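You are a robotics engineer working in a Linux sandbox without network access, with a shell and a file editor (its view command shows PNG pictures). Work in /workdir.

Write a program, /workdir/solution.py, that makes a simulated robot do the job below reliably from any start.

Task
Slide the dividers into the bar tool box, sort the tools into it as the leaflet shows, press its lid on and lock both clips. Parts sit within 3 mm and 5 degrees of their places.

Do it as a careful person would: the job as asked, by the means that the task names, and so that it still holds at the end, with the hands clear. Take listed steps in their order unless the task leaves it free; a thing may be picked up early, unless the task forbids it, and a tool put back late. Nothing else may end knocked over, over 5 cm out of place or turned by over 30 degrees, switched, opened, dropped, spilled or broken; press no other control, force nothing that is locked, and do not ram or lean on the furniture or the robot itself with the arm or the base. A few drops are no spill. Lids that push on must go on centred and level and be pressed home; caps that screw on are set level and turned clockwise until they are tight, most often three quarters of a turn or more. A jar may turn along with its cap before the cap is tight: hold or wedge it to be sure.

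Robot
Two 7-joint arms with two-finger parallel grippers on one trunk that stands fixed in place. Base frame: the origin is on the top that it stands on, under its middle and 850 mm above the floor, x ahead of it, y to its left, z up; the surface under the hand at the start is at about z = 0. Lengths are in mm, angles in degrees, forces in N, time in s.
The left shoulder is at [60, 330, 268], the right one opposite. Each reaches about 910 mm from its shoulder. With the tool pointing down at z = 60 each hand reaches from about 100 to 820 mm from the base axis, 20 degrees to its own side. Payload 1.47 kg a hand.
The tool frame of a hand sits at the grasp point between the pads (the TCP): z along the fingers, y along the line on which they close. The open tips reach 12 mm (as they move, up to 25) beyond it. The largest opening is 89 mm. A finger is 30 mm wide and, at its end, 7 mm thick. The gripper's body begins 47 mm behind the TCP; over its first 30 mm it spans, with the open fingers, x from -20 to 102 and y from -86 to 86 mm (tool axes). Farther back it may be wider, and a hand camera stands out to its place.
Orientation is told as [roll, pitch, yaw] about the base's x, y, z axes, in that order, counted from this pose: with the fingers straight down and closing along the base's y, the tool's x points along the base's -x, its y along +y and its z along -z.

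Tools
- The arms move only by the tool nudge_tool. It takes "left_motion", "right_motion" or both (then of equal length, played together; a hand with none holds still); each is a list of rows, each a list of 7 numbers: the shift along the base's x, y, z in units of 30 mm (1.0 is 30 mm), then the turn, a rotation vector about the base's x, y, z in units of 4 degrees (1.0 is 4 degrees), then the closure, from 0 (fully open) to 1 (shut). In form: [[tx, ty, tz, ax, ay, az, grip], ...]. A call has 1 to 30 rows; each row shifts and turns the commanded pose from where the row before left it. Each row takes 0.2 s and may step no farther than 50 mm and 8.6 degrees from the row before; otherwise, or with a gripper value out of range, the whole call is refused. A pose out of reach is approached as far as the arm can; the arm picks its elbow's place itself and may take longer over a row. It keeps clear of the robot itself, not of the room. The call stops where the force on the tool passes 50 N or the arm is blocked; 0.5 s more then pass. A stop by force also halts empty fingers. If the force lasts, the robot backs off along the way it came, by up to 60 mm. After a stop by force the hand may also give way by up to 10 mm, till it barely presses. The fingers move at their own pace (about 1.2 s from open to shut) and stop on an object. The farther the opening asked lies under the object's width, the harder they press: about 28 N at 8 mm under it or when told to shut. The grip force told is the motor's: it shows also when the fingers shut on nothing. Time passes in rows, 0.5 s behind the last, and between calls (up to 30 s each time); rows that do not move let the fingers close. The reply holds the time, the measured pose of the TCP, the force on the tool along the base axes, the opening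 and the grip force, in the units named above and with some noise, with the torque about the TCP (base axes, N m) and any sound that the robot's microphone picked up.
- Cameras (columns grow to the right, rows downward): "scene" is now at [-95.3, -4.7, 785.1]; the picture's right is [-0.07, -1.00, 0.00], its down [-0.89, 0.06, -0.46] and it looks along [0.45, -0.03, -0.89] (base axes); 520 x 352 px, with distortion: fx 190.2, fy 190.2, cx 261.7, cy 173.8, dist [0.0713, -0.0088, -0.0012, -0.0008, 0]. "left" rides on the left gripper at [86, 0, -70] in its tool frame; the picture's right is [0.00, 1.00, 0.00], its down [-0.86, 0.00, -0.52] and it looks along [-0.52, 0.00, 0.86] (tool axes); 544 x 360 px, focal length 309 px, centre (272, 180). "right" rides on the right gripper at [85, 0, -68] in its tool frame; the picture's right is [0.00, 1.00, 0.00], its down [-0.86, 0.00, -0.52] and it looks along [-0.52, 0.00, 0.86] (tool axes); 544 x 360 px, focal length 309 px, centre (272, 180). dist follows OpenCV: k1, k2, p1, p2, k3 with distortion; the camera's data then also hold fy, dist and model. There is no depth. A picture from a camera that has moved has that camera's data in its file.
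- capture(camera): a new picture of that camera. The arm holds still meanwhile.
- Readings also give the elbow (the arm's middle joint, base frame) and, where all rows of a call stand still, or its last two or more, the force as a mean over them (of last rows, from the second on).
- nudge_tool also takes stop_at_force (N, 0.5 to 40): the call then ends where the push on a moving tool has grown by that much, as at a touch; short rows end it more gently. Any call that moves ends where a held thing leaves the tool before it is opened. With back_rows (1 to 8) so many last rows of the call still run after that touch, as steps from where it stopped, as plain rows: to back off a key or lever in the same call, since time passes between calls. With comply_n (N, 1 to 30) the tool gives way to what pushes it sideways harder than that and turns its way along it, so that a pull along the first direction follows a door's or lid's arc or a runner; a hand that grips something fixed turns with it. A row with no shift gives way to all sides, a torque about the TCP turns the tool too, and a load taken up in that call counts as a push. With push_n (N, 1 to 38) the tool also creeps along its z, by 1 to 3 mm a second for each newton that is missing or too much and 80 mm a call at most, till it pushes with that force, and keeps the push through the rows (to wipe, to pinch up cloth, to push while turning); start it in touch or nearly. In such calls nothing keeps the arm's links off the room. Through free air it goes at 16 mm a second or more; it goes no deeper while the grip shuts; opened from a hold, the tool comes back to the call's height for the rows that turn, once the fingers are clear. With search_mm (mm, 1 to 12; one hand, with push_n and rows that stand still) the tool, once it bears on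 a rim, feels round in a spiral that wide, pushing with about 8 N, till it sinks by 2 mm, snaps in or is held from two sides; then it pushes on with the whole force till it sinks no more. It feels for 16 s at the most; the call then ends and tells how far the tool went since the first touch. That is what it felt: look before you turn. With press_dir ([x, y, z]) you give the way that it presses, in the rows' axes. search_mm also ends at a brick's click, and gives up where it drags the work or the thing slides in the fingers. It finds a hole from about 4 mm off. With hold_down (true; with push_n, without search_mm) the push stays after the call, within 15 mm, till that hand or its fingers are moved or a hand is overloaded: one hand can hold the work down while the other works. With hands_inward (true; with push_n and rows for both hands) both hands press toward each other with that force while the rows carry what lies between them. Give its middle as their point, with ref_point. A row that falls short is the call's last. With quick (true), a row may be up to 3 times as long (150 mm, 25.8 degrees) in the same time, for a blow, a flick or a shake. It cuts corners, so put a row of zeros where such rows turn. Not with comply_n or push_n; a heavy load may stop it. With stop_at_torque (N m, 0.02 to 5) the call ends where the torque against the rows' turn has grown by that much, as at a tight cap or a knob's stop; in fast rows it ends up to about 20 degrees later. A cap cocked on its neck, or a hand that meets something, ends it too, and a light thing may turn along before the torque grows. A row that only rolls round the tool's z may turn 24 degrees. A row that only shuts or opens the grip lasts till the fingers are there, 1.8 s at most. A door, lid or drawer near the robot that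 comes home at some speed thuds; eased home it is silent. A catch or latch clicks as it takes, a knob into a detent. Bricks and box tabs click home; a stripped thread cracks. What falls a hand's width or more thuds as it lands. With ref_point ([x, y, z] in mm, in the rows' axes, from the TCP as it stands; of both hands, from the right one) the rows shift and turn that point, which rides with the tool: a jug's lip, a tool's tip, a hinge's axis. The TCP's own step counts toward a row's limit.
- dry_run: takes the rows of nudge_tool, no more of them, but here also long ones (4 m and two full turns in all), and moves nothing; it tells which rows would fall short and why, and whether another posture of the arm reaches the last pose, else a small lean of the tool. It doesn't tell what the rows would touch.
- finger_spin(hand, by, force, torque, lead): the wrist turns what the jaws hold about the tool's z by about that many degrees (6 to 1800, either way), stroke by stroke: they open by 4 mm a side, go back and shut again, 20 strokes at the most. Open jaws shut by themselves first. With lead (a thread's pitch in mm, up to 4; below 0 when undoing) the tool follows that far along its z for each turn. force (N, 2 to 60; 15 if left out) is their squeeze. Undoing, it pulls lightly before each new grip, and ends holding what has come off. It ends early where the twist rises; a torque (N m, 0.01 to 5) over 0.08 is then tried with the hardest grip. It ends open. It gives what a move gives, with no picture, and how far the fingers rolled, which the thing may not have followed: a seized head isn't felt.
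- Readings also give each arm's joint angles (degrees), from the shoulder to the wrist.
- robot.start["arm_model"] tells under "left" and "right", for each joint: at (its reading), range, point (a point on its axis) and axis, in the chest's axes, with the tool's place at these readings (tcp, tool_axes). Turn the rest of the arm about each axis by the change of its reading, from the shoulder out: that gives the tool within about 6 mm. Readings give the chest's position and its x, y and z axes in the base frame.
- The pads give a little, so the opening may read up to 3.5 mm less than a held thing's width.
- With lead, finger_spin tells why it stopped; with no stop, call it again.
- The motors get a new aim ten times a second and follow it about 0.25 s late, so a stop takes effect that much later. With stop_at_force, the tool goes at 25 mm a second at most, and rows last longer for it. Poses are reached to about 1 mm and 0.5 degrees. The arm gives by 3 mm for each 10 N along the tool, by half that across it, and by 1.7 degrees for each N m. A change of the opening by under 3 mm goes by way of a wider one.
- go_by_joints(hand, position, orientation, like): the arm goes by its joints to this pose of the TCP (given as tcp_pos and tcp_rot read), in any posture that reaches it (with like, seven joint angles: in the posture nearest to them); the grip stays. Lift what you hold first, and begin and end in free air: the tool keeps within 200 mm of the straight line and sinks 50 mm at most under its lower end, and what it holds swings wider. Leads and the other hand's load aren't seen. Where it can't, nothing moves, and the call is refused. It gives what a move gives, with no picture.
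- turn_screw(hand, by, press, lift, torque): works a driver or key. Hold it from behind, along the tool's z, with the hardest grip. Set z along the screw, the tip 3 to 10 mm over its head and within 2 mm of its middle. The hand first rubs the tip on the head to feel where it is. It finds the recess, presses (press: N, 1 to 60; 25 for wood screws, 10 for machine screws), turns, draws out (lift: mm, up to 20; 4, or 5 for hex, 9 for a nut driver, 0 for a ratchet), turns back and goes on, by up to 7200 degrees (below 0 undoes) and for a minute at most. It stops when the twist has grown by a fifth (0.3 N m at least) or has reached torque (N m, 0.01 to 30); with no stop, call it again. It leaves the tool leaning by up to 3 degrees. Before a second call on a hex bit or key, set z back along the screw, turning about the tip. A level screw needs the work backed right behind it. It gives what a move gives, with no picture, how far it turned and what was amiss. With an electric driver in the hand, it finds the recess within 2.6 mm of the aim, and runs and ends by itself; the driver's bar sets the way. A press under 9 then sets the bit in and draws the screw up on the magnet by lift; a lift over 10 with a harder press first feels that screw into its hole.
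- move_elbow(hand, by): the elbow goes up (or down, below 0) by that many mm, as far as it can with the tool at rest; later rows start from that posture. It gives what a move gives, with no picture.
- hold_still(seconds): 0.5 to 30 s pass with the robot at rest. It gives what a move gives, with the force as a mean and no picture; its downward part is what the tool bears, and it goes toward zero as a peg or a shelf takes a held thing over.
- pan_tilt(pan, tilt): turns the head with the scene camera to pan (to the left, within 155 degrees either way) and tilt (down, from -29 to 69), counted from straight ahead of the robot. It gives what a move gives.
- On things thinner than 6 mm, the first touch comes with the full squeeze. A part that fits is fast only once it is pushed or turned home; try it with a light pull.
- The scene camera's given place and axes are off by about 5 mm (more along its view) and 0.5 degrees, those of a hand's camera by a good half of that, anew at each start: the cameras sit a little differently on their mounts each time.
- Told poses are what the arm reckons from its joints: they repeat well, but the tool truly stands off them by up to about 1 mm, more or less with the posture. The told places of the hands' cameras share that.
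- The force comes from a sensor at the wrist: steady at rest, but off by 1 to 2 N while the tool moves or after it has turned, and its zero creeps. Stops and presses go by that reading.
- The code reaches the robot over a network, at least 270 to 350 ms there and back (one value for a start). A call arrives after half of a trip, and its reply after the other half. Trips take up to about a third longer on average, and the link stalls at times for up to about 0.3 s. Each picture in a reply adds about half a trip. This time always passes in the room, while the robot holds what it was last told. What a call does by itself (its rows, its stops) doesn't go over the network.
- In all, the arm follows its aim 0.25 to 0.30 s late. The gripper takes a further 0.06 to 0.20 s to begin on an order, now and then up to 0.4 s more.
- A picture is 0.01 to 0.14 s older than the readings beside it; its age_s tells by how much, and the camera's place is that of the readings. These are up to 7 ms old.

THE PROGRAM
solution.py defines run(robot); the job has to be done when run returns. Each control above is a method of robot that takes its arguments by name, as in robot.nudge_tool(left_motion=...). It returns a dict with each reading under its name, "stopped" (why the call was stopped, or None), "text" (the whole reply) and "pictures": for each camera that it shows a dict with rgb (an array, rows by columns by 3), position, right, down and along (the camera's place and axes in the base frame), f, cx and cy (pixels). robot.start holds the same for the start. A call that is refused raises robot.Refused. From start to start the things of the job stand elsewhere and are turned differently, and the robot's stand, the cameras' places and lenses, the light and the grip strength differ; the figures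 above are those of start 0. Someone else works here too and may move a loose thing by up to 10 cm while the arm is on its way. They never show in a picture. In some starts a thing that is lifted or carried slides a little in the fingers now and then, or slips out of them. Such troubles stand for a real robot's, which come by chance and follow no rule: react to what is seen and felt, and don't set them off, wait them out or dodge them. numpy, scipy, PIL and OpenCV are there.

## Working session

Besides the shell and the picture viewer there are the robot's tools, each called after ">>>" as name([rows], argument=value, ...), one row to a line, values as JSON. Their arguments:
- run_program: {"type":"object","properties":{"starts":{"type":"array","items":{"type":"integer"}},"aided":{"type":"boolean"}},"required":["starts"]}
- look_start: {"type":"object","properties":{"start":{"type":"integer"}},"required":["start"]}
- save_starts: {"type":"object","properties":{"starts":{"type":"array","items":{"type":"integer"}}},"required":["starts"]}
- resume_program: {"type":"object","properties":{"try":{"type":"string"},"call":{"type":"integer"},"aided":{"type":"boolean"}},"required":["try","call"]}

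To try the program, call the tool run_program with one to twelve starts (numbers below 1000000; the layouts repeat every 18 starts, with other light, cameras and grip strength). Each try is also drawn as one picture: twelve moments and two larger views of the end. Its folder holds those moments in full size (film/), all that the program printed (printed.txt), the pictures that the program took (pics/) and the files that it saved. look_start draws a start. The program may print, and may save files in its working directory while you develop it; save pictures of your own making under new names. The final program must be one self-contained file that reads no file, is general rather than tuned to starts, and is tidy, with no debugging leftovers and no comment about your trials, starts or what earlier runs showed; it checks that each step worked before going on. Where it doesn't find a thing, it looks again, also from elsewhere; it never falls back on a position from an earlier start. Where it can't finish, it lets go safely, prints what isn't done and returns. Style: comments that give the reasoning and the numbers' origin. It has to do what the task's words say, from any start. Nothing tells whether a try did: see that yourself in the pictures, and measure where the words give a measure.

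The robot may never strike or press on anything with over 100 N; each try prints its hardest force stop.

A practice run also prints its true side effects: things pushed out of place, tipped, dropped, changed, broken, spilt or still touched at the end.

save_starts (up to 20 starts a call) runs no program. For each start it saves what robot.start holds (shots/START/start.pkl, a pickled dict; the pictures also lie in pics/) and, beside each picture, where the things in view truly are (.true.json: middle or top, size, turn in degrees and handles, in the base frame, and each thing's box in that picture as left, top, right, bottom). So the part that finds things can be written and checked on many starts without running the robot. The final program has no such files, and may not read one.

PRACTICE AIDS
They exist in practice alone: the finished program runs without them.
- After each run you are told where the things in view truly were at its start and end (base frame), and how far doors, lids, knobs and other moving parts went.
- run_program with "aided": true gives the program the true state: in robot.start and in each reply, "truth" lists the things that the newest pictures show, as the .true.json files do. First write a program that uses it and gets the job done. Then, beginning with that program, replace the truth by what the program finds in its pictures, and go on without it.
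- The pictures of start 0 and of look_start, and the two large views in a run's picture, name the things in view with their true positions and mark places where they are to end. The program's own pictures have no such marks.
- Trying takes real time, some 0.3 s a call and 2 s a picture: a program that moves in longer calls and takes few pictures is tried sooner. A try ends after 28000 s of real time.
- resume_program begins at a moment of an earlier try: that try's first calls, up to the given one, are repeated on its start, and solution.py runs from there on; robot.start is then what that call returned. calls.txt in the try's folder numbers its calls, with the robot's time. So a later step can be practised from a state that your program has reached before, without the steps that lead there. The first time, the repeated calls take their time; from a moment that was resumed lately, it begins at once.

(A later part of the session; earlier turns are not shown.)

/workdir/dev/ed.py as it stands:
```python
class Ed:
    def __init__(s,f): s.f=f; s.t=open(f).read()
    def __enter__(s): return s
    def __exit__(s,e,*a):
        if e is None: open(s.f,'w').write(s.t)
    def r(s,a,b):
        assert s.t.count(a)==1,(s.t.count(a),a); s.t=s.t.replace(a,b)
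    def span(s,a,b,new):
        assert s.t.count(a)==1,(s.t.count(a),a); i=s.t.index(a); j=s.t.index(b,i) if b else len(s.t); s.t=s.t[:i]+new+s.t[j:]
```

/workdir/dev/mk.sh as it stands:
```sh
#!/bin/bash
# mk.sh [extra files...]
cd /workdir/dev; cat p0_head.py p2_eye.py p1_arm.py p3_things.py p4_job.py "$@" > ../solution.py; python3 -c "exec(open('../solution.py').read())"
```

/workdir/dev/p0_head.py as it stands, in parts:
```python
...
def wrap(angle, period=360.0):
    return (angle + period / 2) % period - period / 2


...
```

```bash
cd /workdir/dev; python3 - <<'E'
from ed import Ed
with Ed('p1_arm.py') as e:
    e.r('''        found = np.vstack(found) * self.signs
''','''        found = np.vstack(found) * self.signs
        # With the upper arm upright, joints 1 and 3 do the same: then joint 1 does it all.
        upright = abs(found[:, 1]) < 2.2
        found[upright, :3] = np.outer(wrap(found[upright, 0] + found[upright, 2]), (1, 0, 0))
''')
E
(V=1 python3 fake.py 0 2 3 4 8 > /tmp/a.txt 2>&1 & V=1 python3 fake.py 9 10 11 12 15 17 > /tmp/b.txt 2>&1; wait; cat /tmp/a.txt /tmp/b.txt )
cat > h2.py <<'E'

RESUME = '/workdir/runs/025_start0/state630.pkl'
E
python3 - <<'E'
from ed import Ed
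with Ed('/workdir/dev/dbg.py') as e:
    e.r("if k in ('pose', 'packed')}","if k in ('pose', 'packed', 'home', 'proud')}")
E
bash mk.sh dbg.py h2.py
```

```text
0 15s calls 272 ref 0 views 10 | right clip: the left arm finds no clear way to [ 333. -237.  155.]
2 20s calls 315 ref 0 views 10
3 14s calls 282 ref 0 views 10
4 18s calls 285 ref 1 views 10 | left clip: the left arm finds no clear way to [ 320. -188.  160.]
8 16s calls 294 ref 0 views 10 | right clip: the right arm finds no clear way to [108.  46. 157.]
9 15s calls 296 ref 0 views 10 | relay sticker roll
  short left [ 89.  12. -23. 144. -70.  78. -26.] [ -8.  -3.  75. 145. -69.  83. -36.] [386. 135. 207.] [ 0.   0.  93.9] ['transfer', 'pick', 'pick', 'move']
10 19s calls 274 ref 0 views 10 | whisk: it slipped out of the left hand | whisk: hunt x11 | !!!whisk: hunt | right clip: the right arm finds no clear way to [ 120. -160.  157.]
  short left [ 73.   0.   0. 124.  -8.  75. -20.] [-17.   2.  90. 124. -10.  75. -18.] [199. -14. 176.] [0. 0. 0.] ['locate', 'close_view', 'look', 'grip']
  short left [ 73.   0.   0. 124.  -8.  75. -20.] [-17.   2.  90. 124. -10.  75. -18.] [199. -14. 176.] [0. 0. 0.] ['locate', 'close_view', 'look', 'grip']
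  short left [ 73.   0.   0. 124.  -8.  75. -20.] [-17.   2.  90. 124. -10.  75. -18.] [199. -14. 176.] [0. 0. 0.] ['locate', 'close_view', 'look', 'grip']
  short left [ 73.   0.   0. 124.  -8.  75. -20.] [-17.   2.  90. 124. -10.  75. -18.] [199. -14. 176.] [0. 0. 0.] ['locate', 'close_view', 'look', 'grip']
  short left [ 73.   0.   0. 124.  -8.  75. -20.] [-17.   2.  90. 124. -10.  75. -18.] [199. -14. 176.] [0. 0. 0.] ['locate', 'close_view', 'look', 'grip']
  short left [ 73.   0.   0. 124.  -8.  75. -20.] [-17.   2.  90. 124. -10.  75. -18.] [199. -14. 176.] [0. 0. 0.] ['locate', 'close_view', 'look', 'grip']
  short left [ 73.   0.   0. 124.  -8.  75. -20.] [-17.   2.  90. 124. -10.  75. -18.] [199. -14. 176.] [0. 0. 0.] ['locate', 'close_view', 'look', 'grip']
  short left [ 73.   0.   0. 124.  -8.  75. -20.] [-17.   2.  90. 124. -10.  75. -18.] [199. -14. 176.] [0. 0. 0.] ['locate', 'close_view', 'look', 'grip']
  short left [ 73.   0.   0. 124.  -8.  75. -20.] [-17.   2.  90. 124. -10.  75. -18.] [199. -14. 176.] [0. 0. 0.] ['locate', 'close_view', 'look', 'grip']
  short left [ 73.   0.   0. 124.  -8.  75. -20.] [-17.   2.  90. 124. -10.  75. -18.] [199. -14. 176.] [0. 0. 0.] ['locate', 'close_view', 'look', 'grip']
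  short left [ 73.   0.   0. 124.  -8.  75. -20.] [-17.   2.  90. 124. -10.  75. -18.] [199. -14. 176.] [0. 0. 0.] ['locate', 'close_view', 'look', 'grip']
  short left [ 73.   0.   0. 124.  -8.  75. -20.] [-17.   2.  90. 124. -10.  75. -18.] [199. -14. 176.] [0. 0. 0.] ['locate', 'close_view', 'look', 'grip']
  short left [ 73.   0.   0. 124.  -8.  75. -20.] [-17.   2.  90. 124. -10.  75. -18.] [199. -14. 176.] [0. 0. 0.] ['locate', 'close_view', 'look', 'grip']
  short left [ 73.   0.   0. 124.  -8.  75. -20.] [-17.   2.  90. 124. -10.  75. -18.] [199. -14. 176.] [0. 0. 0.] ['locate', 'close_view', 'look', 'grip']
  short left [ 73.   0.   0. 124.  -8.  75. -20.] [-17.   2.  90. 124. -10.  75. -18.] [199. -14. 176.] [0. 0. 0.] ['locate', 'close_view', 'look', 'grip']
  short left [ 73.   0.   0. 124.  -8.  75. -20.] [-17.   2.  90. 124. -10.  75. -18.] [199. -14. 176.] [0. 0. 0.] ['locate', 'close_view', 'look', 'grip']
  short left [ 73.   0.   0. 124.  -8.  75. -20.] [-17.   2.  90. 124. -10.  75. -18.] [199. -14. 176.] [0. 0. 0.] ['locate', 'close_view', 'look', 'grip']
  short left [ 73.   0.   0. 124.  -8.  75. -20.] [-17.   2.  90. 124. -10.  75. -18.] [199. -14. 176.] [0. 0. 0.] ['locate', 'close_view', 'look', 'grip']
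  short left [ 73.   0.   0. 124.  -8.  75. -20.] [-17.   2.  90. 124. -10.  75. -18.] [199. -14. 176.] [0. 0. 0.] ['locate', 'close_view', 'look', 'grip']
  short left [ 73.   0.   0. 124.  -8.  75. -20.] [-17.   2.  90. 124. -10.  75. -18.] [199. -14. 176.] [0. 0. 0.] ['locate', 'close_view', 'look', 'grip']
  short left [ 73.   0.   0. 124.  -8.  75. -20.] [-17.   2.  90. 124. -10.  75. -18.] [199. -14. 176.] [0. 0. 0.] ['locate', 'close_view', 'look', 'grip']
  short left [ 73.   0.   0. 124.  -8.  75. -20.] [-17.   2.  90. 124. -10.  75. -18.] [199. -14. 176.] [0. 0. 0.] ['locate', 'close_view', 'look', 'grip']
  short left [ 73.   0.   0. 124.  -8.  75. -20.] [-17.   2.  90. 124. -10.  75. -18.] [199. -14. 176.] [0. 0. 0.] ['locate', 'close_view', 'look', 'grip']
  short left [ 73.   0.   0. 124.  -8.  75. -20.] [-17.   2.  90. 124. -10.  75. -18.] [199. -14. 176.] [0. 0. 0.] ['locate', 'close_view', 'look', 'grip']
  short left [ 73.   0.   0. 124.  -8.  75. -20.] [-17.   2.  90. 124. -10.  75. -18.] [199. -14. 176.] [0. 0. 0.] ['locate', 'close_view', 'look', 'grip']
  short left [ 73.   0.   0. 124.  -8.  75. -20.] [-17.   2.  90. 124. -10.  75. -18.] [199. -14. 176.] [0. 0. 0.] ['locate', 'close_view', 'look', 'grip']
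  short left [ 73.   0.   0. 124.  -8.  75. -20.] [-17.   2.  90. 124. -10.  75. -18.] [199. -14. 176.] [0. 0. 0.] ['locate', 'close_view', 'look', 'grip']
  short left [ 73.   0.   0. 124.  -8.  75. -20.] [-17.   2.  90. 124. -10.  75. -18.] [199. -14. 176.] [0. 0. 0.] ['locate', 'close_view', 'look', 'grip']
  short left [ 73.   0.   0. 124.  -8.  75. -20.] [-17.   2.  90. 124. -10.  75. -18.] [199. -14. 176.] [0. 0. 0.] ['locate', 'close_view', 'look', 'grip']
  short left [ 73.   0.   0. 124.  -8.  75. -20.] [-17.   2.  90. 124. -10.  75. -18.] [199. -14. 176.] [0. 0. 0.] ['locate', 'close_view', 'look', 'grip']
  short left [ 73.   0.   0. 124.  -8.  75. -20.] [-17.   2.  90. 124. -10.  75. -18.] [199. -14. 176.] [0. 0. 0.] ['locate', 'close_view', 'look', 'grip']
  short left [ 73.   0.   0. 124.  -8.  75. -20.] [-17.   2.  90. 124. -10.  75. -18.] [199. -14. 176.] [0. 0. 0.] ['locate', 'close_view', 'look', 'grip']
  short left [ 73.   0.   0. 124.  -8.  75. -20.] [-17.   2.  90. 124. -10.  75. -18.] [199. -14. 176.] [0. 0. 0.] ['locate', 'close_view', 'look', 'grip']
  short left [ 73.   0.   0. 124.  -8.  75. -20.] [-17.   2.  90. 124. -10.  75. -18.] [199. -14. 176.] [0. 0. 0.] ['locate', 'close_view', 'look', 'grip']
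  short left [ 73.   0.   0. 124.  -8.  75. -20.] [-17.   2.  90. 124. -10.  75. -18.] [199. -14. 176.] [0. 0. 0.] ['locate', 'close_view', 'look', 'grip']
  short left [ 73.   0.   0. 124.  -8.  75. -20.] [-17.   2.  90. 124. -10.  75. -18.] [199. -14. 176.] [0. 0. 0.] ['locate', 'close_view', 'look', 'grip']
  short left [ 73.   0.   0. 124.  -8.  75. -20.] [-17.   2.  90. 124. -10.  75. -18.] [199. -14. 176.] [0. 0. 0.] ['locate', 'close_view', 'look', 'grip']
  short left [ 73.   0.   0. 124.  -8.  75. -20.] [-17.   2.  90. 124. -10.  75. -18.] [199. -14. 176.] [0. 0. 0.] ['locate', 'close_view', 'look', 'grip']
  short left [ 73.   0.   0. 124.  -8.  75. -20.] [-17.   2.  90. 124. -10.  75. -18.] [199. -14. 176.] [0. 0. 0.] ['locate', 'close_view', 'look', 'grip']
  short left [ 73.   0.   0. 124.  -8.  75. -20.] [-17.   2.  90. 124. -10.  75. -18.] [199. -14. 176.] [0. 0. 0.] ['locate', 'close_view', 'look', 'grip']
  short left [ 73.   0.   0. 124.  -8.  75. -20.] [-17.   2.  90. 124. -10.  75. -18.] [199. -14. 176.] [0. 0. 0.] ['locate', 'close_view', 'look', 'grip']
  short left [ 73.   0.   0. 124.  -8.  75. -20.] [-17.   2.  90. 124. -10.  75. -18.] [199. -14. 176.] [0. 0. 0.] ['locate', 'close_view', 'look', 'grip']
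  short left [ 73.   0.   0. 124.  -8.  75. -20.] [-17.   2.  90. 124. -10.  75. -18.] [199. -14. 176.] [0. 0. 0.] ['locate', 'close_view', 'look', 'grip']
  short left [ 73.   0.   0. 124.  -8.  75. -20.] [-17.   2.  90. 124. -10.  75. -18.] [199. -14. 176.] [0. 0. 0.] ['locate', 'close_view', 'look', 'grip']
  short left [ 73.   0.   0. 124.  -8.  75. -20.] [-17.   2.  90. 124. -10.  75. -18.] [199. -14. 176.] [0. 0. 0.] ['locate', 'close_view', 'look', 'grip']
  short left [ 73.   0.   0. 124.  -8.  75. -20.] [-17.   2.  90. 124. -10.  75. -18.] [199. -14. 176.] [0. 0. 0.] ['locate', 'close_view', 'look', 'grip']
  short left [ 73.   0.   0. 124.  -8.  75. -20.] [-17.   2.  90. 124. -10.  75. -18.] [199. -14. 176.] [0. 0. 0.] ['locate', 'close_view', 'look', 'grip']
  short left [ 73.   0.   0. 124.  -8.  75. -20.] [-17.   2.  90. 124. -10.  75. -18.] [199. -14. 176.] [0. 0. 0.] ['locate', 'close_view', 'look', 'grip']
  short left [ 73.   0.   0. 124.  -8.  75. -20.] [-17.   2.  90. 124. -10.  75. -18.] [199. -14. 176.] [0. 0. 0.] ['locate', 'close_view', 'look', 'grip']
  short left [ 73.   0.   0. 124.  -8.  75. -20.] [-17.   2.  90. 124. -10.  75. -18.] [199. -14. 176.] [0. 0. 0.] ['locate', 'close_view', 'look', 'grip']
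  short left [  19.    0.    0.  135.   24.   69. -144.] [ 104.    0.    0.  135.   24.   69. -144.] [345. 146. 129.] [0. 0. 0.] ['transfer', 'pick', 'pick', 'grip']
11 21s calls 305 ref 0 views 10 | short divider: the left arm fell short | short divider: hunt x10 | !!!short divider: hunt | charger: the left arm fell short x12 | !!!charger: the left arm fell short[388. 136.] | sticker roll: the left arm fell short x12 | !!!sticker roll: the left arm fell short[110. 206.] | cup 2: the left arm fell short
  short right [ 15.   0.   0. 126.   2.  73.   4.] [104.   2. -90. 126.   4.  73.   2.] [ 415. -229.  167.] [0. 0. 0.] ['locate', 'close_view', 'look', 'grip']
  short right [ 15.   0.   0. 126.   2.  73.   4.] [104.   2. -90. 126.   4.  73.   2.] [ 415. -229.  167.] [0. 0. 0.] ['locate', 'close_view', 'look', 'grip']
  short right [ 15.   0.   0. 126.   2.  73.   4.] [104.   2. -90. 126.   4.  73.   2.] [ 415. -229.  167.] [0. 0. 0.] ['locate', 'close_view', 'look', 'grip']
  short right [ 15.   0.   0. 126.   2.  73.   4.] [104.   2. -90. 126.   4.  73.   2.] [ 415. -229.  167.] [0. 0. 0.] ['locate', 'close_view', 'look', 'grip']
  short right [ 15.   0.   0. 126.   2.  73.   4.] [104.   2. -90. 126.   4.  73.   2.] [ 415. -229.  167.] [0. 0. 0.] ['locate', 'close_view', 'look', 'grip']
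  short right [ 15.   0.   0. 126.   2.  73.   4.] [104.   2. -90. 126.   4.  73.   2.] [ 415. -229.  167.] [0. 0. 0.] ['locate', 'close_view', 'look', 'grip']
  short right [ 15.   0.   0. 126.   2.  73.   4.] [104.   2. -90. 126.   4.  73.   2.] [ 415. -229.  167.] [0. 0. 0.] ['locate', 'close_view', 'look', 'grip']
  short right [ 15.   0.   0. 126.   2.  73.   4.] [104.   2. -90. 126.   4.  73.   2.] [ 415. -229.  167.] [0. 0. 0.] ['locate', 'close_view', 'look', 'grip']
  short right [ 15.   0.   0. 126.   2.  73.   4.] [104.   2. -90. 126.   4.  73.   2.] [ 415. -229.  167.] [0. 0. 0.] ['locate', 'close_view', 'look', 'grip']
  short right [ 15.   0.   0. 126.   2.  73.   4.] [104.   2. -90. 126.   4.  73.   2.] [ 415. -229.  167.] [0. 0. 0.] ['locate', 'close_view', 'look', 'grip']
  short right [ 15.   0.   0. 126.   2.  73.   4.] [104.   2. -90. 126.   4.  73.   2.] [ 415. -229.  167.] [0. 0. 0.] ['locate', 'close_view', 'look', 'grip']
  short right [ 15.   0.   0. 126.   2.  73.   4.] [104.   2. -90. 126.   4.  73.   2.] [ 415. -229.  167.] [0. 0. 0.] ['locate', 'close_view', 'look', 'grip']
  short right [ 15.   0.   0. 126.   2.  73.   4.] [104.   2. -90. 126.   4.  73.   2.] [ 415. -229.  167.] [0. 0. 0.] ['locate', 'close_view', 'look', 'grip']
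  short right [ 15.   0.   0. 126.   2.  73.   4.] [104.   2. -90. 126.   4.  73.   2.] [ 415. -229.  167.] [0. 0. 0.] ['locate', 'close_view', 'look', 'grip']
  short right [ 15.   0.   0. 126.   2.  73.   4.] [104.   2. -90. 126.   4.  73.   2.] [ 415. -229.  167.] [0. 0. 0.] ['locate', 'close_view', 'look', 'grip']
  short right [ 15.   0.   0. 126.   2.  73.   4.] [104.   2. -90. 126.   4.  73.   2.] [ 415. -229.  167.] [0. 0. 0.] ['locate', 'close_view', 'look', 'grip']
  short right [ 15.   0.   0. 126.   2.  73.   4.] [104.   2. -90. 126.   4.  73.   2.] [ 415. -229.  167.] [0. 0. 0.] ['locate', 'close_view', 'look', 'grip']
  short right [ 15.   0.   0. 126.   2.  73.   4.] [104.   2. -90. 126.   4.  73.   2.] [ 415. -229.  167.] [0. 0. 0.] ['locate', 'close_view', 'look', 'grip']
  short right [ 15.   0.   0. 126.   2.  73.   4.] [104.   2. -90. 126.   4.  73.   2.] [ 415. -229.  167.] [0. 0. 0.] ['locate', 'close_view', 'look', 'grip']
  short right [ 15.   0.   0. 126.   2.  73.   4.] [104.   2. -90. 126.   4.  73.   2.] [ 415. -229.  167.] [0. 0. 0.] ['locate', 'close_view', 'look', 'grip']
  short right [ 15.   0.   0. 126.   2.  73.   4.] [104.   2. -90. 126.   4.  73.   2.] [ 415. -229.  167.] [0. 0. 0.] ['locate', 'close_view', 'look', 'grip']
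  short right [ 15.   0.   0. 126.   2.  73.   4.] [104.   2. -90. 126.   4.  73.   2.] [ 415. -229.  167.] [0. 0. 0.] ['locate', 'close_view', 'look', 'grip']
  short right [ 15.   0.   0. 126.   2.  73.   4.] [104.   2. -90. 126.   4.  73.   2.] [ 415. -229.  167.] [0. 0. 0.] ['locate', 'close_view', 'look', 'grip']
  short right [ 15.   0.   0. 126.   2.  73.   4.] [104.   2. -90. 126.   4.  73.   2.] [ 415. -229.  167.] [0. 0. 0.] ['locate', 'close_view', 'look', 'grip']
  short right [ 15.   0.   0. 126.   2.  73.   4.] [104.   2. -90. 126.   4.  73.   2.] [ 415. -229.  167.] [0. 0. 0.] ['locate', 'close_view', 'look', 'grip']
  short right [ 15.   0.   0. 126.   2.  73.   4.] [104.   2. -90. 126.   4.  73.   2.] [ 415. -229.  167.] [0. 0. 0.] ['locate', 'close_view', 'look', 'grip']
  short right [ 15.   0.   0. 126.   2.  73.   4.] [104.   2. -90. 126.   4.  73.   2.] [ 415. -229.  167.] [0. 0. 0.] ['locate', 'close_view', 'look', 'grip']
  short right [ 15.   0.   0. 126.   2.  73.   4.] [104.   2. -90. 126.   4.  73.   2.] [ 415. -229.  167.] [0. 0. 0.] ['locate', 'close_view', 'look', 'grip']
  short right [ 15.   0.   0. 126.   2.  73.   4.] [104.   2. -90. 126.   4.  73.   2.] [ 415. -229.  167.] [0. 0. 0.] ['locate', 'close_view', 'look', 'grip']
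  short right [ 15.   0.   0. 126.   2.  73.   4.] [104.   2. -90. 126.   4.  73.   2.] [ 415. -229.  167.] [0. 0. 0.] ['locate', 'close_view', 'look', 'grip']
  short right [ 15.   0.   0. 126.   2.  73.   4.] [104.   2. -90. 126.   4.  73.   2.] [ 415. -229.  167.] [0. 0. 0.] ['locate', 'close_view', 'look', 'grip']
  short right [ 15.   0.   0. 126.   2.  73.   4.] [104.   2. -90. 126.   4.  73.   2.] [ 415. -229.  167.] [0. 0. 0.] ['locate', 'close_view', 'look', 'grip']
  short right [ 15.   0.   0. 126.   2.  73.   4.] [104.   2. -90. 126.   4.  73.   2.] [ 415. -229.  167.] [0. 0. 0.] ['locate', 'close_view', 'look', 'grip']
  short right [ 15.   0.   0. 126.   2.  73.   4.] [104.   2. -90. 126.   4.  73.   2.] [ 415. -229.  167.] [0. 0. 0.] ['locate', 'close_view', 'look', 'grip']
  short right [ 15.   0.   0. 126.   2.  73.   4.] [104.   2. -90. 126.   4.  73.   2.] [ 415. -229.  167.] [0. 0. 0.] ['locate', 'close_view', 'look', 'grip']
  short right [ 15.   0.   0. 126.   2.  73.   4.] [104.   2. -90. 126.   4.  73.   2.] [ 415. -229.  167.] [0. 0. 0.] ['locate', 'close_view', 'look', 'grip']
  short right [ 15.   0.   0. 126.   2.  73.   4.] [104.   2. -90. 126.   4.  73.   2.] [ 415. -229.  167.] [0. 0. 0.] ['locate', 'close_view', 'look', 'grip']
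  short right [ 15.   0.   0. 126.   2.  73.   4.] [104.   2. -90. 126.   4.  73.   2.] [ 415. -229.  167.] [0. 0. 0.] ['locate', 'close_view', 'look', 'grip']
  short right [ 15.   0.   0. 126.   2.  73.   4.] [104.   2. -90. 126.   4.  73.   2.] [ 415. -229.  167.] [0. 0. 0.] ['locate', 'close_view', 'look', 'grip']
  short right [ 15.   0.   0. 126.   2.  73.   4.] [104.   2. -90. 126.   4.  73.   2.] [ 415. -229.  167.] [0. 0. 0.] ['locate', 'close_view', 'look', 'grip']
  short right [ 15.   0.   0. 126.   2.  73.   4.] [104.   2. -90. 126.   4.  73.   2.] [ 415. -229.  167.] [0. 0. 0.] ['locate', 'close_view', 'look', 'grip']
  short right [ 15.   0.   0. 126.   2.  73.   4.] [104.   2. -90. 126.   4.  73.   2.] [ 415. -229.  167.] [0. 0. 0.] ['locate', 'close_view', 'look', 'grip']
  short right [ 15.   0.   0. 126.   2.  73.   4.] [104.   2. -90. 126.   4.  73.   2.] [ 415. -229.  167.] [0. 0. 0.] ['locate', 'close_view', 'look', 'grip']
  short right [ 15.   0.   0. 126.   2.  73.   4.] [104.   2. -90. 126.   4.  73.   2.] [ 415. -229.  167.] [0. 0. 0.] ['locate', 'close_view', 'look', 'grip']
  short right [ 15.   0.   0. 126.   2.  73.   4.] [104.   2. -90. 126.   4.  73.   2.] [ 415. -229.  167.] [0. 0. 0.] ['locate', 'close_view', 'look', 'grip']
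  short right [ 15.   0.   0. 126.   2.  73.   4.] [104.   2. -90. 126.   4.  73.   2.] [ 415. -229.  167.] [0. 0. 0.] ['locate', 'close_view', 'look', 'grip']
  short right [ 15.   0.   0. 126.   2.  73.   4.] [104.   2. -90. 126.   4.  73.   2.] [ 415. -229.  167.] [0. 0. 0.] ['locate', 'close_view', 'look', 'grip']
  short right [ 15.   0.   0. 126.   2.  73.   4.] [104.   2. -90. 126.   4.  73.   2.] [ 415. -229.  167.] [0. 0. 0.] ['locate', 'close_view', 'look', 'grip']
  short right [ 15.   0.   0. 126.   2.  73.   4.] [104.   2. -90. 126.   4.  73.   2.] [ 415. -229.  167.] [0. 0. 0.] ['locate', 'close_view', 'look', 'grip']
  short right [ 15.   0.   0. 126.   2.  73.   4.] [104.   2. -90. 126.   4.  73.   2.] [ 415. -229.  167.] [0. 0. 0.] ['locate', 'close_view', 'look', 'grip']
  short right [ 15.   0.   0. 126.   2.  73.   4.] [104.   2. -90. 126.   4.  73.   2.] [ 415. -229.  167.] [0. 0. 0.] ['locate', 'close_view', 'look', 'grip']
  short right [ 15.   0.   0. 126.   2.  73.   4.] [104.   2. -90. 126.   4.  73.   2.] [ 415. -229.  167.] [0. 0. 0.] ['locate', 'close_view', 'look', 'grip']
  short right [ 15.   0.   0. 126.   2.  73.   4.] [104.   2. -90. 126.   4.  73.   2.] [ 415. -229.  167.] [0. 0. 0.] ['locate', 'close_view', 'look', 'grip']
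  short right [ 15.   0.   0. 126.   2.  73.   4.] [104.   2. -90. 126.   4.  73.   2.] [ 415. -229.  167.] [0. 0. 0.] ['locate', 'close_view', 'look', 'grip']
  short right [ 15.   0.   0. 126.   2.  73.   4.] [104.   2. -90. 126.   4.  73.   2.] [ 415. -229.  167.] [0. 0. 0.] ['locate', 'close_view', 'look', 'grip']
  short right [ 15.   0.   0. 126.   2.  73.   4.] [104.   2. -90. 126.   4.  73.   2.] [ 415. -229.  167.] [0. 0. 0.] ['locate', 'close_view', 'look', 'grip']
  short right [ 15.   0.   0. 126.   2.  73.   4.] [104.   2. -90. 126.   4.  73.   2.] [ 415. -229.  167.] [0. 0. 0.] ['locate', 'close_view', 'look', 'grip']
  short right [ 15.   0.   0. 126.   2.  73.   4.] [104.   2. -90. 126.   4.  73.   2.] [ 415. -229.  167.] [0. 0. 0.] ['locate', 'close_view', 'look', 'grip']
  short right [ 15.   0.   0. 126.   2.  73.   4.] [104.   2. -90. 126.   4.  73.   2.] [ 415. -229.  167.] [0. 0. 0.] ['locate', 'close_view', 'look', 'grip']
  short right [ 15.   0.   0. 126.   2.  73.   4.] [104.   2. -90. 126.   4.  73.   2.] [ 415. -229.  167.] [0. 0. 0.] ['locate', 'close_view', 'look', 'grip']
  short right [ 15.   0.   0. 126.   2.  73.   4.] [104.   2. -90. 126.   4.  73.   2.] [ 415. -229.  167.] [0. 0. 0.] ['locate', 'close_view', 'look', 'grip']
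  short right [ 15.   0.   0. 126.   2.  73.   4.] [104.   2. -90. 126.   4.  73.   2.] [ 415. -229.  167.] [0. 0. 0.] ['locate', 'close_view', 'look', 'grip']
  short right [ 15.   0.   0. 126.   2.  73.   4.] [104.   2. -90. 126.   4.  73.   2.] [ 415. -229.  167.] [0. 0. 0.] ['locate', 'close_view', 'look', 'grip']
  short right [ 15.   0.   0. 126.   2.  73.   4.] [104.   2. -90. 126.   4.  73.   2.] [ 415. -229.  167.] [0. 0. 0.] ['locate', 'close_view', 'look', 'grip']
  short right [ 15.   0.   0. 126.   2.  73.   4.] [104.   2. -90. 126.   4.  73.   2.] [ 415. -229.  167.] [0. 0. 0.] ['locate', 'close_view', 'look', 'grip']
  short right [ 15.   0.   0. 126.   2.  73.   4.] [104.   2. -90. 126.   4.  73.   2.] [ 415. -229.  167.] [0. 0. 0.] ['locate', 'close_view', 'look', 'grip']
  short right [ 15.   0.   0. 126.   2.  73.   4.] [104.   2. -90. 126.   4.  73.   2.] [ 415. -229.  167.] [0. 0. 0.] ['locate', 'close_view', 'look', 'grip']
  short right [ 15.   0.   0. 126.   2.  73.   4.] [104.   2. -90. 126.   4.  73.   2.] [ 415. -229.  167.] [0. 0. 0.] ['locate', 'close_view', 'look', 'grip']
  short right [ 15.   0.   0. 126.   2.  73.   4.] [104.   2. -90. 126.   4.  73.   2.] [ 415. -229.  167.] [0. 0. 0.] ['locate', 'close_view', 'look', 'grip']
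  short right [ 15.   0.   0. 126.   2.  73.   4.] [104.   2. -90. 126.   4.  73.   2.] [ 415. -229.  167.] [0. 0. 0.] ['locate', 'close_view', 'look', 'grip']
  short right [ 15.   0.   0. 126.   2.  73.   4.] [104.   2. -90. 126.   4.  73.   2.] [ 415. -229.  167.] [0. 0. 0.] ['locate', 'close_view', 'look', 'grip']
  short right [ 15.   0.   0. 126.   2.  73.   4.] [104.   2. -90. 126.   4.  73.   2.] [ 415. -229.  167.] [0. 0. 0.] ['locate', 'close_view', 'look', 'grip']
  short right [ 15.   0.   0. 126.   2.  73.   4.] [104.   2. -90. 126.   4.  73.   2.] [ 415. -229.  167.] [0. 0. 0.] ['locate', 'close_view', 'look', 'grip']
  short right [ 15.   0.   0. 126.   2.  73.   4.] [104.   2. -90. 126.   4.  73.   2.] [ 415. -229.  167.] [0. 0. 0.] ['locate', 'close_view', 'look', 'grip']
12 14s calls 310 ref 0 views 10 | whisk: the right arm fell short | whisk: hunt x10 | !!!whisk: hunt | white straws: the right arm fell short x12 | !!!white straws: the right arm fell short[ 322. -389.] | black straws: the right arm fell short x12 | !!!black straws: the right arm fell short[ 338. -352.] | lid: the right arm fell short x12 | !!!lid: the right arm fell short[ 323. -509.]
15 14s calls 286 ref 0 views 10
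  short right [ 31.   0.   0. 128. -25.  72. 136.] [118.   0.   0. 128. -25.  72. 136.] [ 422. -215.  168.] [0. 0. 0.] ['locate', 'close_view', 'look', 'grip']
  short right [ 31.   0.   0. 128. -25.  72. 136.] [118.   0.   0. 128. -25.  72. 136.] [ 422. -215.  168.] [0. 0. 0.] ['locate', 'close_view', 'look', 'grip']
  short right [ 31.   0.   0. 128. -25.  72. 136.] [118.   0.   0. 128. -25.  72. 136.] [ 422. -215.  168.] [0. 0. 0.] ['locate', 'close_view', 'look', 'grip']
  short right [ 31.   0.   0. 128. -25.  72. 136.] [118.   0.   0. 128. -25.  72. 136.] [ 422. -215.  168.] [0. 0. 0.] ['locate', 'close_view', 'look', 'grip']
  short right [ 31.   0.   0. 128. -25.  72. 136.] [118.   0.   0. 128. -25.  72. 136.] [ 422. -215.  168.] [0. 0. 0.] ['locate', 'close_view', 'look', 'grip']
  short right [ 31.   0.   0. 128. -25.  72. 136.] [118.   0.   0. 128. -25.  72. 136.] [ 422. -215.  168.] [0. 0. 0.] ['locate', 'close_view', 'look', 'grip']
  short right [ 31.   0.   0. 128. -25.  72. 136.] [118.   0.   0. 128. -25.  72. 136.] [ 422. -215.  168.] [0. 0. 0.] ['locate', 'close_view', 'look', 'grip']
  short right [ 31.   0.   0. 128. -25.  72. 136.] [118.   0.   0. 128. -25.  72. 136.] [ 422. -215.  168.] [0. 0. 0.] ['locate', 'close_view', 'look', 'grip']
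  short right [ 31.   0.   0. 128. -25.  72. 136.] [118.   0.   0. 128. -25.  72. 136.] [ 422. -215.  168.] [0. 0. 0.] ['locate', 'close_view', 'look', 'grip']
  short right [ 31.   0.   0. 128. -25.  72. 136.] [118.   0.   0. 128. -25.  72. 136.] [ 422. -215.  168.] [0. 0. 0.] ['locate', 'close_view', 'look', 'grip']
  short right [ 31.   0.   0. 128. -25.  72. 136.] [118.   0.   0. 128. -25.  72. 136.] [ 422. -215.  168.] [0. 0. 0.] ['locate', 'close_view', 'look', 'grip']
  short right [ 31.   0.   0. 128. -25.  72. 136.] [118.   0.   0. 128. -25.  72. 136.] [ 422. -215.  168.] [0. 0. 0.] ['locate', 'close_view', 'look', 'grip']
  short right [ 31.   0.   0. 128. -25.  72. 136.] [118.   0.   0. 128. -25.  72. 136.] [ 422. -215.  168.] [0. 0. 0.] ['locate', 'close_view', 'look', 'grip']
  short right [ 31.   0.   0. 128. -25.  72. 136.] [118.   0.   0. 128. -25.  72. 136.] [ 422. -215.  168.] [0. 0. 0.] ['locate', 'close_view', 'look', 'grip']
  short right [ 31.   0.   0. 128. -25.  72. 136.] [118.   0.   0. 128. -25.  72. 136.] [ 422. -215.  168.] [0. 0. 0.] ['locate', 'close_view', 'look', 'grip']
  short right [ 31.   0.   0. 128. -25.  72. 136.] [118.   0.   0. 128. -25.  72. 136.] [ 422. -215.  168.] [0. 0. 0.] ['locate', 'close_view', 'look', 'grip']
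  short right [ 31.   0.   0. 128. -25.  72. 136.] [118.   0.   0. 128. -25.  72. 136.] [ 422. -215.  168.] [0. 0. 0.] ['locate', 'close_view', 'look', 'grip']
  short right [ 31.   0.   0. 128. -25.  72. 136.] [118.   0.   0. 128. -25.  72. 136.] [ 422. -215.  168.] [0. 0. 0.] ['locate', 'close_view', 'look', 'grip']
  short right [ 31.   0.   0. 128. -25.  72. 136.] [118.   0.   0. 128. -25.  72. 136.] [ 422. -215.  168.] [0. 0. 0.] ['locate', 'close_view', 'look', 'grip']
  short right [ 31.   0.   0. 128. -25.  72. 136.] [118.   0.   0. 128. -25.  72. 136.] [ 422. -215.  168.] [0. 0. 0.] ['locate', 'close_view', 'look', 'grip']
  short right [ 31.   0.   0. 128. -25.  72. 136.] [118.   0.   0. 128. -25.  72. 136.] [ 422. -215.  168.] [0. 0. 0.] ['locate', 'close_view', 'look', 'grip']
  short right [ 31.   0.   0. 128. -25.  72. 136.] [118.   0.   0. 128. -25.  72. 136.] [ 422. -215.  168.] [0. 0. 0.] ['locate', 'close_view', 'look', 'grip']
  short right [ 31.   0.   0. 128. -25.  72. 136.] [118.   0.   0. 128. -25.  72. 136.] [ 422. -215.  168.] [0. 0. 0.] ['locate', 'close_view', 'look', 'grip']
  short right [ 31.   0.   0. 128. -25.  72. 136.] [118.   0.   0. 128. -25.  72. 136.] [ 422. -215.  168.] [0. 0. 0.] ['locate', 'close_view', 'look', 'grip']
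  short right [ 31.   0.   0. 128. -25.  72. 136.] [118.   0.   0. 128. -25.  72. 136.] [ 422. -215.  168.] [0. 0. 0.] ['locate', 'close_view', 'look', 'grip']
  short right [ 31.   0.   0. 128. -25.  72. 136.] [118.   0.   0. 128. -25.  72. 136.] [ 422. -215.  168.] [0. 0. 0.] ['locate', 'close_view', 'look', 'grip']
  short right [ 31.   0.   0. 128. -25.  72. 136.] [118.   0.   0. 128. -25.  72. 136.] [ 422. -215.  168.] [0. 0. 0.] ['locate', 'close_view', 'look', 'grip']
  short right [ 31.   0.   0. 128. -25.  72. 136.] [118.   0.   0. 128. -25.  72. 136.] [ 422. -215.  168.] [0. 0. 0.] ['locate', 'close_view', 'look', 'grip']
  short right [ 31.   0.   0. 128. -25.  72. 136.] [118.   0.   0. 128. -25.  72. 136.] [ 422. -215.  168.] [0. 0. 0.] ['locate', 'close_view', 'look', 'grip']
  short right [ 31.   0.   0. 128. -25.  72. 136.] [118.   0.   0. 128. -25.  72. 136.] [ 422. -215.  168.] [0. 0. 0.] ['locate', 'close_view', 'look', 'grip']
  short right [ 31.   0.   0. 128. -25.  72. 136.] [118.   0.   0. 128. -25.  72. 136.] [ 422. -215.  168.] [0. 0. 0.] ['locate', 'close_view', 'look', 'grip']
  short right [ 31.   0.   0. 128. -25.  72. 136.] [118.   0.   0. 128. -25.  72. 136.] [ 422. -215.  168.] [0. 0. 0.] ['locate', 'close_view', 'look', 'grip']
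  short right [ 31.   0.   0. 128. -25.  72. 136.] [118.   0.   0. 128. -25.  72. 136.] [ 422. -215.  168.] [0. 0. 0.] ['locate', 'close_view', 'look', 'grip']
  short right [ 31.   0.   0. 128. -25.  72. 136.] [118.   0.   0. 128. -25.  72. 136.] [ 422. -215.  168.] [0. 0. 0.] ['locate', 'close_view', 'look', 'grip']
  short right [ 31.   0.   0. 128. -25.  72. 136.] [118.   0.   0. 128. -25.  72. 136.] [ 422. -215.  168.] [0. 0. 0.] ['locate', 'close_view', 'look', 'grip']
  short right [ 31.   0.   0. 128. -25.  72. 136.] [118.   0.   0. 128. -25.  72. 136.] [ 422. -215.  168.] [0. 0. 0.] ['locate', 'close_view', 'look', 'grip']
  short right [ 31.   0.   0. 128. -25.  72. 136.] [118.   0.   0. 128. -25.  72. 136.] [ 422. -215.  168.] [0. 0. 0.] ['locate', 'close_view', 'look', 'grip']
  short right [ 31.   0.   0. 128. -25.  72. 136.] [118.   0.   0. 128. -25.  72. 136.] [ 422. -215.  168.] [0. 0. 0.] ['locate', 'close_view', 'look', 'grip']
  short right [ 31.   0.   0. 128. -25.  72. 136.] [118.   0.   0. 128. -25.  72. 136.] [ 422. -215.  168.] [0. 0. 0.] ['locate', 'close_view', 'look', 'grip']
  short right [ 31.   0.   0. 128. -25.  72. 136.] [118.   0.   0. 128. -25.  72. 136.] [ 422. -215.  168.] [0. 0. 0.] ['locate', 'close_view', 'look', 'grip']
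  short right [ 31.   0.   0. 128. -25.  72. 136.] [118.   0.   0. 128. -25.  72. 136.] [ 422. -215.  168.] [0. 0. 0.] ['locate', 'close_view', 'look', 'grip']
  short right [ 31.   0.   0. 128. -25.  72. 136.] [118.   0.   0. 128. -25.  72. 136.] [ 422. -215.  168.] [0. 0. 0.] ['locate', 'close_view', 'look', 'grip']
  short right [ 31.   0.   0. 128. -25.  72. 136.] [118.   0.   0. 128. -25.  72. 136.] [ 422. -215.  168.] [0. 0. 0.] ['locate', 'close_view', 'look', 'grip']
  short right [ 31.   0.   0. 128. -25.  72. 136.] [118.   0.   0. 128. -25.  72. 136.] [ 422. -215.  168.] [0. 0. 0.] ['locate', 'close_view', 'look', 'grip']
  short right [ 31.   0.   0. 128. -25.  72. 136.] [118.   0.   0. 128. -25.  72. 136.] [ 422. -215.  168.] [0. 0. 0.] ['locate', 'close_view', 'look', 'grip']
  short right [ 31.   0.   0. 128. -25.  72. 136.] [118.   0.   0. 128. -25.  72. 136.] [ 422. -215.  168.] [0. 0. 0.] ['locate', 'close_view', 'look', 'grip']
  short right [ 31.   0.   0. 128. -25.  72. 136.] [118.   0.   0. 128. -25.  72. 136.] [ 422. -215.  168.] [0. 0. 0.] ['locate', 'close_view', 'look', 'grip']
  short right [ 31.   0.   0. 128. -25.  72. 136.] [118.   0.   0. 128. -25.  72. 136.] [ 422. -215.  168.] [0. 0. 0.] ['locate', 'close_view', 'look', 'grip']
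  short right [ 31.   0.   0. 128. -25.  72. 136.] [118.   0.   0. 128. -25.  72. 136.] [ 422. -215.  168.] [0. 0. 0.] ['locate', 'close_view', 'look', 'grip']
  short right [ 31.   0.   0. 128. -25.  72. 136.] [118.   0.   0. 128. -25.  72. 136.] [ 422. -215.  168.] [0. 0. 0.] ['locate', 'close_view', 'look', 'grip']
17 13s calls 302 ref 0 views 10 | white straws: the right arm fell short | white straws: hunt x10 | !!!white straws: hunt | black straws: the right arm fell short x12 | !!!black straws: the right arm fell short[ 491. -163.] | lid: the right arm fell short x12 | !!!lid: the right arm fell short[ 352. -508.]
```

>>> resume_program(try="025_start0", call=630, aided=true)

```text
start 0: the program ran to its end; ended at 1632 s after 177 calls; force stops 4, the hardest at 76 N; side effects: none; picture: runs/028_start0/film.png
truly, at the start (base frame, mm): bar tool box middle [333.0, -66.0, 43.0], turned -90.0 degrees; long divider middle [345.0, 371.0, 34.0], turned 0.0 degrees; cross divider middle [420.0, 331.0, 34.0], turned 0.0 degrees; cross divider middle [270.0, 331.0, 34.0], turned 0.0 degrees; short divider middle [250.0, 291.0, 34.0], turned 0.0 degrees; sticker roll middle [270.0, 237.0, 26.0], turned -90.0 degrees; spare charger middle [511.0, 55.0, 29.0], turned 47.0 degrees; cased whisk middle [564.0, 282.0, 53.0], turned -8.0 degrees; straw bundle middle [336.0, -253.0, 15.0], turned -5.0 degrees; straw bundle middle [319.0, -290.0, 15.0], turned -5.0 degrees; small measuring cup middle [87.0, 31.0, 24.0], turned -180.0 degrees; small measuring cup middle [301.0, 447.0, 24.0], turned 71.0 degrees; small measuring cup middle [461.0, 136.0, 30.0], turned -79.0 degrees; tool box lid middle [314.0, -410.0, 24.0], turned -5.0 degrees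; right lid clip middle [333.0, -204.0, 58.0], turned to 149.5 degrees (shut 0.0, open 150.0); tool box leaflet middle [666.0, -37.0, 133.0], turned -91.0 degrees
truly, at the end (base frame, mm): bar tool box middle [362.0, -58.0, 43.0], turned -93.0 degrees; long divider middle [404.0, -59.0, 32.0], turned -93.0 degrees; cross divider middle [340.0, -16.0, 32.0], turned -3.0 degrees; cross divider middle [335.0, -97.0, 32.0], turned -3.0 degrees; short divider middle [342.0, 24.0, 32.0], turned 87.0 degrees; sticker roll middle [309.0, 28.0, 24.0], turned -166.0 degrees; spare charger middle [377.0, 20.0, 33.0], turned -94.0 degrees; cased whisk middle [331.0, -135.0, 31.0], turned -93.0 degrees; straw bundle middle [421.0, -62.0, 13.0], turned 87.0 degrees; straw bundle middle [442.0, -64.0, 13.0], turned 87.0 degrees; small measuring cup middle [337.0, -55.0, 56.0], turned -129.0 degrees; small measuring cup middle [337.0, -55.0, 42.0], turned -58.0 degrees; small measuring cup middle [337.0, -56.0, 28.0], turned -45.0 degrees; tool box lid middle [362.0, -58.0, 97.0], turned -93.0 degrees; water pitcher lid middle [616.0, 488.0, 288.0], turned -111.0 degrees; right tool tray middle [317.0, -374.0, 5.0], turned -95.0 degrees
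truly, parts that move: right lid clip turns from 0 (shut) to 150 (open) degrees: 149.5 at the start, 149.5 to 150 on the way, 150 at the end; left lid clip turns from 0 (shut) to 150 (open) degrees: 150 at the start, -0 to 150 on the way, -0 at the end
```

```bash
cd /workdir/dev; ./lg 28 0 0 60 230 | sed -E "s/'press_dir': \[[^]]*\]//" | grep -v FINAL
```

```text
#1 go_by l [378.4,-56.7,216] [0,31,0.6] F[0.2,0.1,0] w=88.9/0 q[35,25,7,86,18,92,-140]
SPOT box True 0.89 [343. -58. 0.] err [ 1.2 -1.3 -43. ] -0
STEP right clip call 2 cpu 1
CLIP left [15. 0.]
#3 go_by l [454.7,318.2,347.2] [13.9,3.8,114.7] F[0.1,0.5,-0.2] w=88.9/0 q[-2,-6,-2,103,8,95,-69]
#4 go_by l [230.1,532.8,408.7] [0.1,0.2,-130] F[0.1,0.4,0] w=88.9/0 q[-49,-38,-1,120,0,98,0]
#5 l d=[0,0,0] [230.3,533.3,408.6] [0,0.1,-130.1] F[0,0.2,0.1] w=0/22.5
#6 r d=[0,0,0] [230.6,-533,408.7] [0.2,0,129.9] F[-0.1,0.2,0] w=0/20.7
#7 go_by r [315.4,-170,646.3] [-12.2,12.9,151.8] F[0.2,-0.2,0.4] w=0/21.1 q[-76,-37,29,57,51,136,20]
#8 go_by r [403.9,2.3,178.1] [0,-25,179.9] F[0,-0.2,0.1] w=0/21.5 q[-101,-102,51,92,101,153,-6]
#9 r d=[-0.1,-0.2,-54.5] [403.8,2.7,124.4] [0,-25,179.9] F[0.1,-0.2,0] w=0/20.7
#10 r {'push_n': 20,,'hold_down': True} d=[0,0,0] [403.9,2.4,118.3] [0,-24.7,179.9] F[-4.3,-3.4,19] w=0/21.8
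RAISE NoWay the left arm finds no clear way to [ 343. -229. 155.]
#11 r d=[0,0,10] [403.8,2.4,119.2] [0.2,-25.1,179.7] F[0,-0.3,-0.1] w=0/21.6
#12 r d=[0,0,60] [403.7,1.8,179.7] [0.2,-25,179.7] F[-0.1,-0.3,-0.1] w=0/21.1
right clip: the left arm finds no clear way to [ 343. -229. 155.]
#13 r d=[0,0,0] [403.7,2,179.3] [0.2,-25,179.7] F[0.1,-0.3,-0.2] w=88.9/0
#14 go_by r [509.2,-110.2,483.3] [-6.5,15.8,150.9] F[-0.3,0.3,0] w=88.9/0 q[-73,-32,71,80,29,92,33]
#15 go_by r [305.6,-56.1,217] [0.2,31.2,179.9] F[-0.1,0.5,0.1] w=88.9/0.1 q[44,-31,15,154,-28,43,77]
SPOT box True 0.86 0.20 [343. -55. 0.] err [ -0.1 1.8 -43. ] -0.3
NOTE right clip 0.10741779367430332 0.8955673111645338
CLIP right [15. -0.]
#17 go_by r [230.2,-533.7,408.8] [-0.2,0.1,130] F[0,0.1,-0.2] w=88.9/0.1 q[-49,-38,-1,120,0,98,0]
#18 r d=[0,0,0] [230.7,-533.4,408.4] [0,0,130.1] F[0,0.2,-0.2] w=0/23
#19 l d=[0,0,0] [230.4,533.4,408.4] [0,0.1,-130.1] F[0,0.3,0] w=0/22.8
#20 go_by l [342.9,29.3,174.5] [0,-0.1,89.6] F[-0.4,0.4,0] w=0/22.4 q[40,-7,6,134,1,53,-44]
#21 l d=[0.4,0.4,-54.8] [343.8,29.8,119.7] [0,-0.1,90] F[-0.3,0.1,0.2] w=0/22.7
#22 l {'push_n': 20,,'hold_down': True} d=[0,0,0] [345.2,28.2,114.7] [-0.4,0.1,90] F[-3.5,3.4,20.7] w=0/22.1
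#23 go_by r [342.6,-226.8,154.9] [0,-14.8,89.9] F[0,0,-0.2] w=0/22 q[8,-31,4,159,21,51,88]
#24 r d=[-0.5,-0.2,-109.9] [347.1,-227.9,77.6] [-0.8,-16.1,90.1] F[-1.6,-1,3.5] w=0/22.4 stops so far: 1, the hardest at 56 N the force on the tool passed its limit at 56 N (the readings are from after the stop)
#25 r {'push_n': 5,} d=[0.1,14.5,60.6] [346.9,-179.1,138] [-0.8,-16.1,90.1] F[0,-0.3,0.2] w=0/22.9 stops so far: 1, the hardest at 56 N
#26 r {'push_n': 11,} d=[0,0,0] [347.1,-163.7,137.7] [-0.7,-16.1,90.1] F[0,-0.4,0.1] w=0/23 stops so far: 1, the hardest at 56 N
#27 r d=[-5,-63,17.2] [342,-226.6,154.4] [0.1,-15.3,89.7] F[-0.2,0,0.2] w=0/23.4 stops so far: 1, the hardest at 56 N
#28 go_by r [230.2,-533.4,409] [-0.3,0.2,129.9] F[0,0.2,-0.1] w=0/22.9 q[-49,-38,-1,120,0,98,0] stops so far: 1, the hardest at 56 N
#29 l d=[0,0,10] [346.6,27.6,124.4] [-0.5,0.2,90.5] F[-0.1,0.1,-0.1] w=0/22.6 stops so far: 1, the hardest at 56 N
#30 l d=[0,0,60] [346.5,28,184.2] [-0.5,0.2,90.5] F[-0.3,0.1,-0.2] w=0/22.5 stops so far: 1, the hardest at 56 N
NOTE no click
#31 l d=[0,0,0] [346.8,27.5,185.3] [-0.5,0.2,90.5] F[-0.1,0.2,0.1] w=88.9/0 stops so far: 1, the hardest at 56 N
#32 go_by l [380.6,-55.2,216.6] [0,31.2,-0.3] F[0.1,0.1,0.2] w=88.9/0.1 q[36,26,6,85,17,93,-141] stops so far: 1, the hardest at 56 N
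SPOT box True 0.87 [348. -59. 0.] err [ 0.5 -0.5 -43. ] -0.2
NOTE right clip 0.0024432037667514693 0.9218260158811441
CLIP right [0. 0.]
#34 r d=[0,0,0] [230.7,-533,408.9] [-0.2,0.2,129.9] F[-0.1,0.1,0] w=0/23 stops so far: 1, the hardest at 56 N
#35 l d=[0,0,0] [380.4,-54.9,216.1] [0.2,31.2,-0.2] F[0.2,0.1,0.2] w=0/20.5 stops so far: 1, the hardest at 56 N
#36 go_by l [347.3,26.9,174.2] [-0.2,-0.1,-89.1] F[0,0.1,0] w=0/21.2 q[48,-6,-2,133,0,53,137] stops so far: 1, the hardest at 56 N
#37 l d=[-0.1,-0.4,-54.5] [346.9,25.9,120.5] [0.2,0.2,-89.2] F[-0.1,-0.1,0.2] w=0/20.8 stops so far: 1, the hardest at 56 N
#38 l {'push_n': 20,,'hold_down': True} d=[0,0,0] [348.3,24.8,114.9] [0.4,-0.1,-89.2] F[-5.5,4.7,20.5] w=0/22.4 stops so far: 1, the hardest at 56 N
#39 go_by r [350.7,-230.9,158.9] [-0.2,0,-89.2] F[-0.2,-0.1,-0.1] w=0/22.6 q[19,-27,0,155,0,53,-72] stops so far: 1, the hardest at 56 N
#40 r d=[0.2,-0.8,-109.2] [351.2,-232.1,50.8] [0.2,-0.2,-89.4] F[-0.1,0.1,0] w=0/22.9 stops so far: 1, the hardest at 56 N
#41 r {'push_n': 5,} d=[-0.2,14.5,60.6] [349.6,-200.9,108.1] [-0.1,-0.6,-89.5] F[1.2,-9.6,-5.5] w=0/22.4 stops so far: 1, the hardest at 56 N
#42 r {'push_n': 11,} d=[0,0,0] [349.4,-200.6,108] [-0.1,-0.6,-89.6] F[1.5,-10.1,-5.4] w=0/22.3 stops so far: 1, the hardest at 56 N
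#43 r d=[1.5,-30.8,51.7] [351.5,-227.4,163.5] [0.2,0.5,-88.9] F[0,0.3,-0.1] w=0/23.1 stops so far: 1, the hardest at 56 N
#44 go_by r [230.2,-533.3,408.8] [-0.2,0.4,129.6] F[0,0.3,0] w=0/22.7 q[-49,-38,-1,120,0,98,1] stops so far: 1, the hardest at 56 N
#45 l d=[0,0,10] [347.5,26.4,114.8] [0,0.1,-89.3] F[0.4,-0.2,0.8] w=0/22.4 stops so far: 1, the hardest at 56 N
#46 l d=[0,0,60] [346.8,25.9,175.7] [0.1,0,-89.3] F[-0.1,0,-0.2] w=0/20.8 stops so far: 1, the hardest at 56 N
NOTE no click
#47 l d=[0,0,0] [347,25.8,175.4] [0,0.1,-89.3] F[-0.1,0.2,0.1] w=88.9/0 stops so far: 1, the hardest at 56 N
#48 go_by l [310.9,-60.4,216.2] [0,31,-179.3] F[-0.1,0.1,-0.1] w=88.9/0 q[55,-7,13,132,-37,49,92] stops so far: 1, the hardest at 56 N
SPOT box True 0.89 0.17 [351. -60. 0.] err [ 0.6 -0.1 -43. ] 0.4
NOTE right clip 0.0027031554342824313 0.9208401339685695
CLIP right [0. 0.]
#50 r d=[0,0,0] [230.2,-533.4,408.6] [-0.1,0.2,129.8] F[0,0.2,-0.1] w=0/22.7 stops so far: 1, the hardest at 56 N
#51 l d=[0,0,0] [311,-60,215.9] [0.1,30.9,-179] F[0,0.2,0] w=0/18.4 stops so far: 1, the hardest at 56 N
#52 go_by l [349.9,24.5,174.2] [0.2,0,90.6] F[0,0.1,0.2] w=0/17.9 q[36,-5,10,132,1,53,-44] stops so far: 1, the hardest at 56 N
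#53 l d=[0,0.4,-54.5] [349.8,25.4,120.2] [-0.3,0,90.1] F[-0.3,0,0.3] w=0/18.3 stops so far: 1, the hardest at 56 N
#54 l {'push_n': 20,,'hold_down': True} d=[0,0,0] [351.5,23.9,114.9] [-0.5,0.1,90.1] F[-4.6,5.4,21.6] w=0/21.5 stops so far: 1, the hardest at 56 N
#55 go_by r [351.7,-233.1,159.2] [0,-0.1,90.4] F[-0.2,0.1,-0.1] w=0/22.8 q[14,-27,4,155,2,53,106] stops so far: 1, the hardest at 56 N
#56 r d=[0.1,-0.2,-109.5] [351.8,-233.5,49.5] [0.1,-0.1,90.4] F[-0.2,0,0] w=0/22.7 stops so far: 1, the hardest at 56 N
#57 r {'push_n': 5,} d=[-0.1,14.5,60.6] [350.2,-202.4,107.7] [0.4,0.6,90.1] F[0.6,-9.3,-4.8] w=0/21.8 stops so far: 1, the hardest at 56 N
#58 r {'push_n': 11,} d=[0,0,0] [350,-202.2,107.6] [0.4,0.6,90] F[1.2,-9.6,-4.7] w=0/22.1 stops so far: 1, the hardest at 56 N
#59 r d=[1.8,-30.9,52.1] [353.7,-228.5,163.2] [-0.4,-0.7,90.6] F[-0.3,0.1,0] w=0/22.7 stops so far: 1, the hardest at 56 N
#60 go_by r [230.1,-533.3,409.1] [0.2,0.2,130] F[-0.2,0.4,0] w=0/23 q[-49,-38,0,120,0,98,1] stops so far: 1, the hardest at 56 N
```

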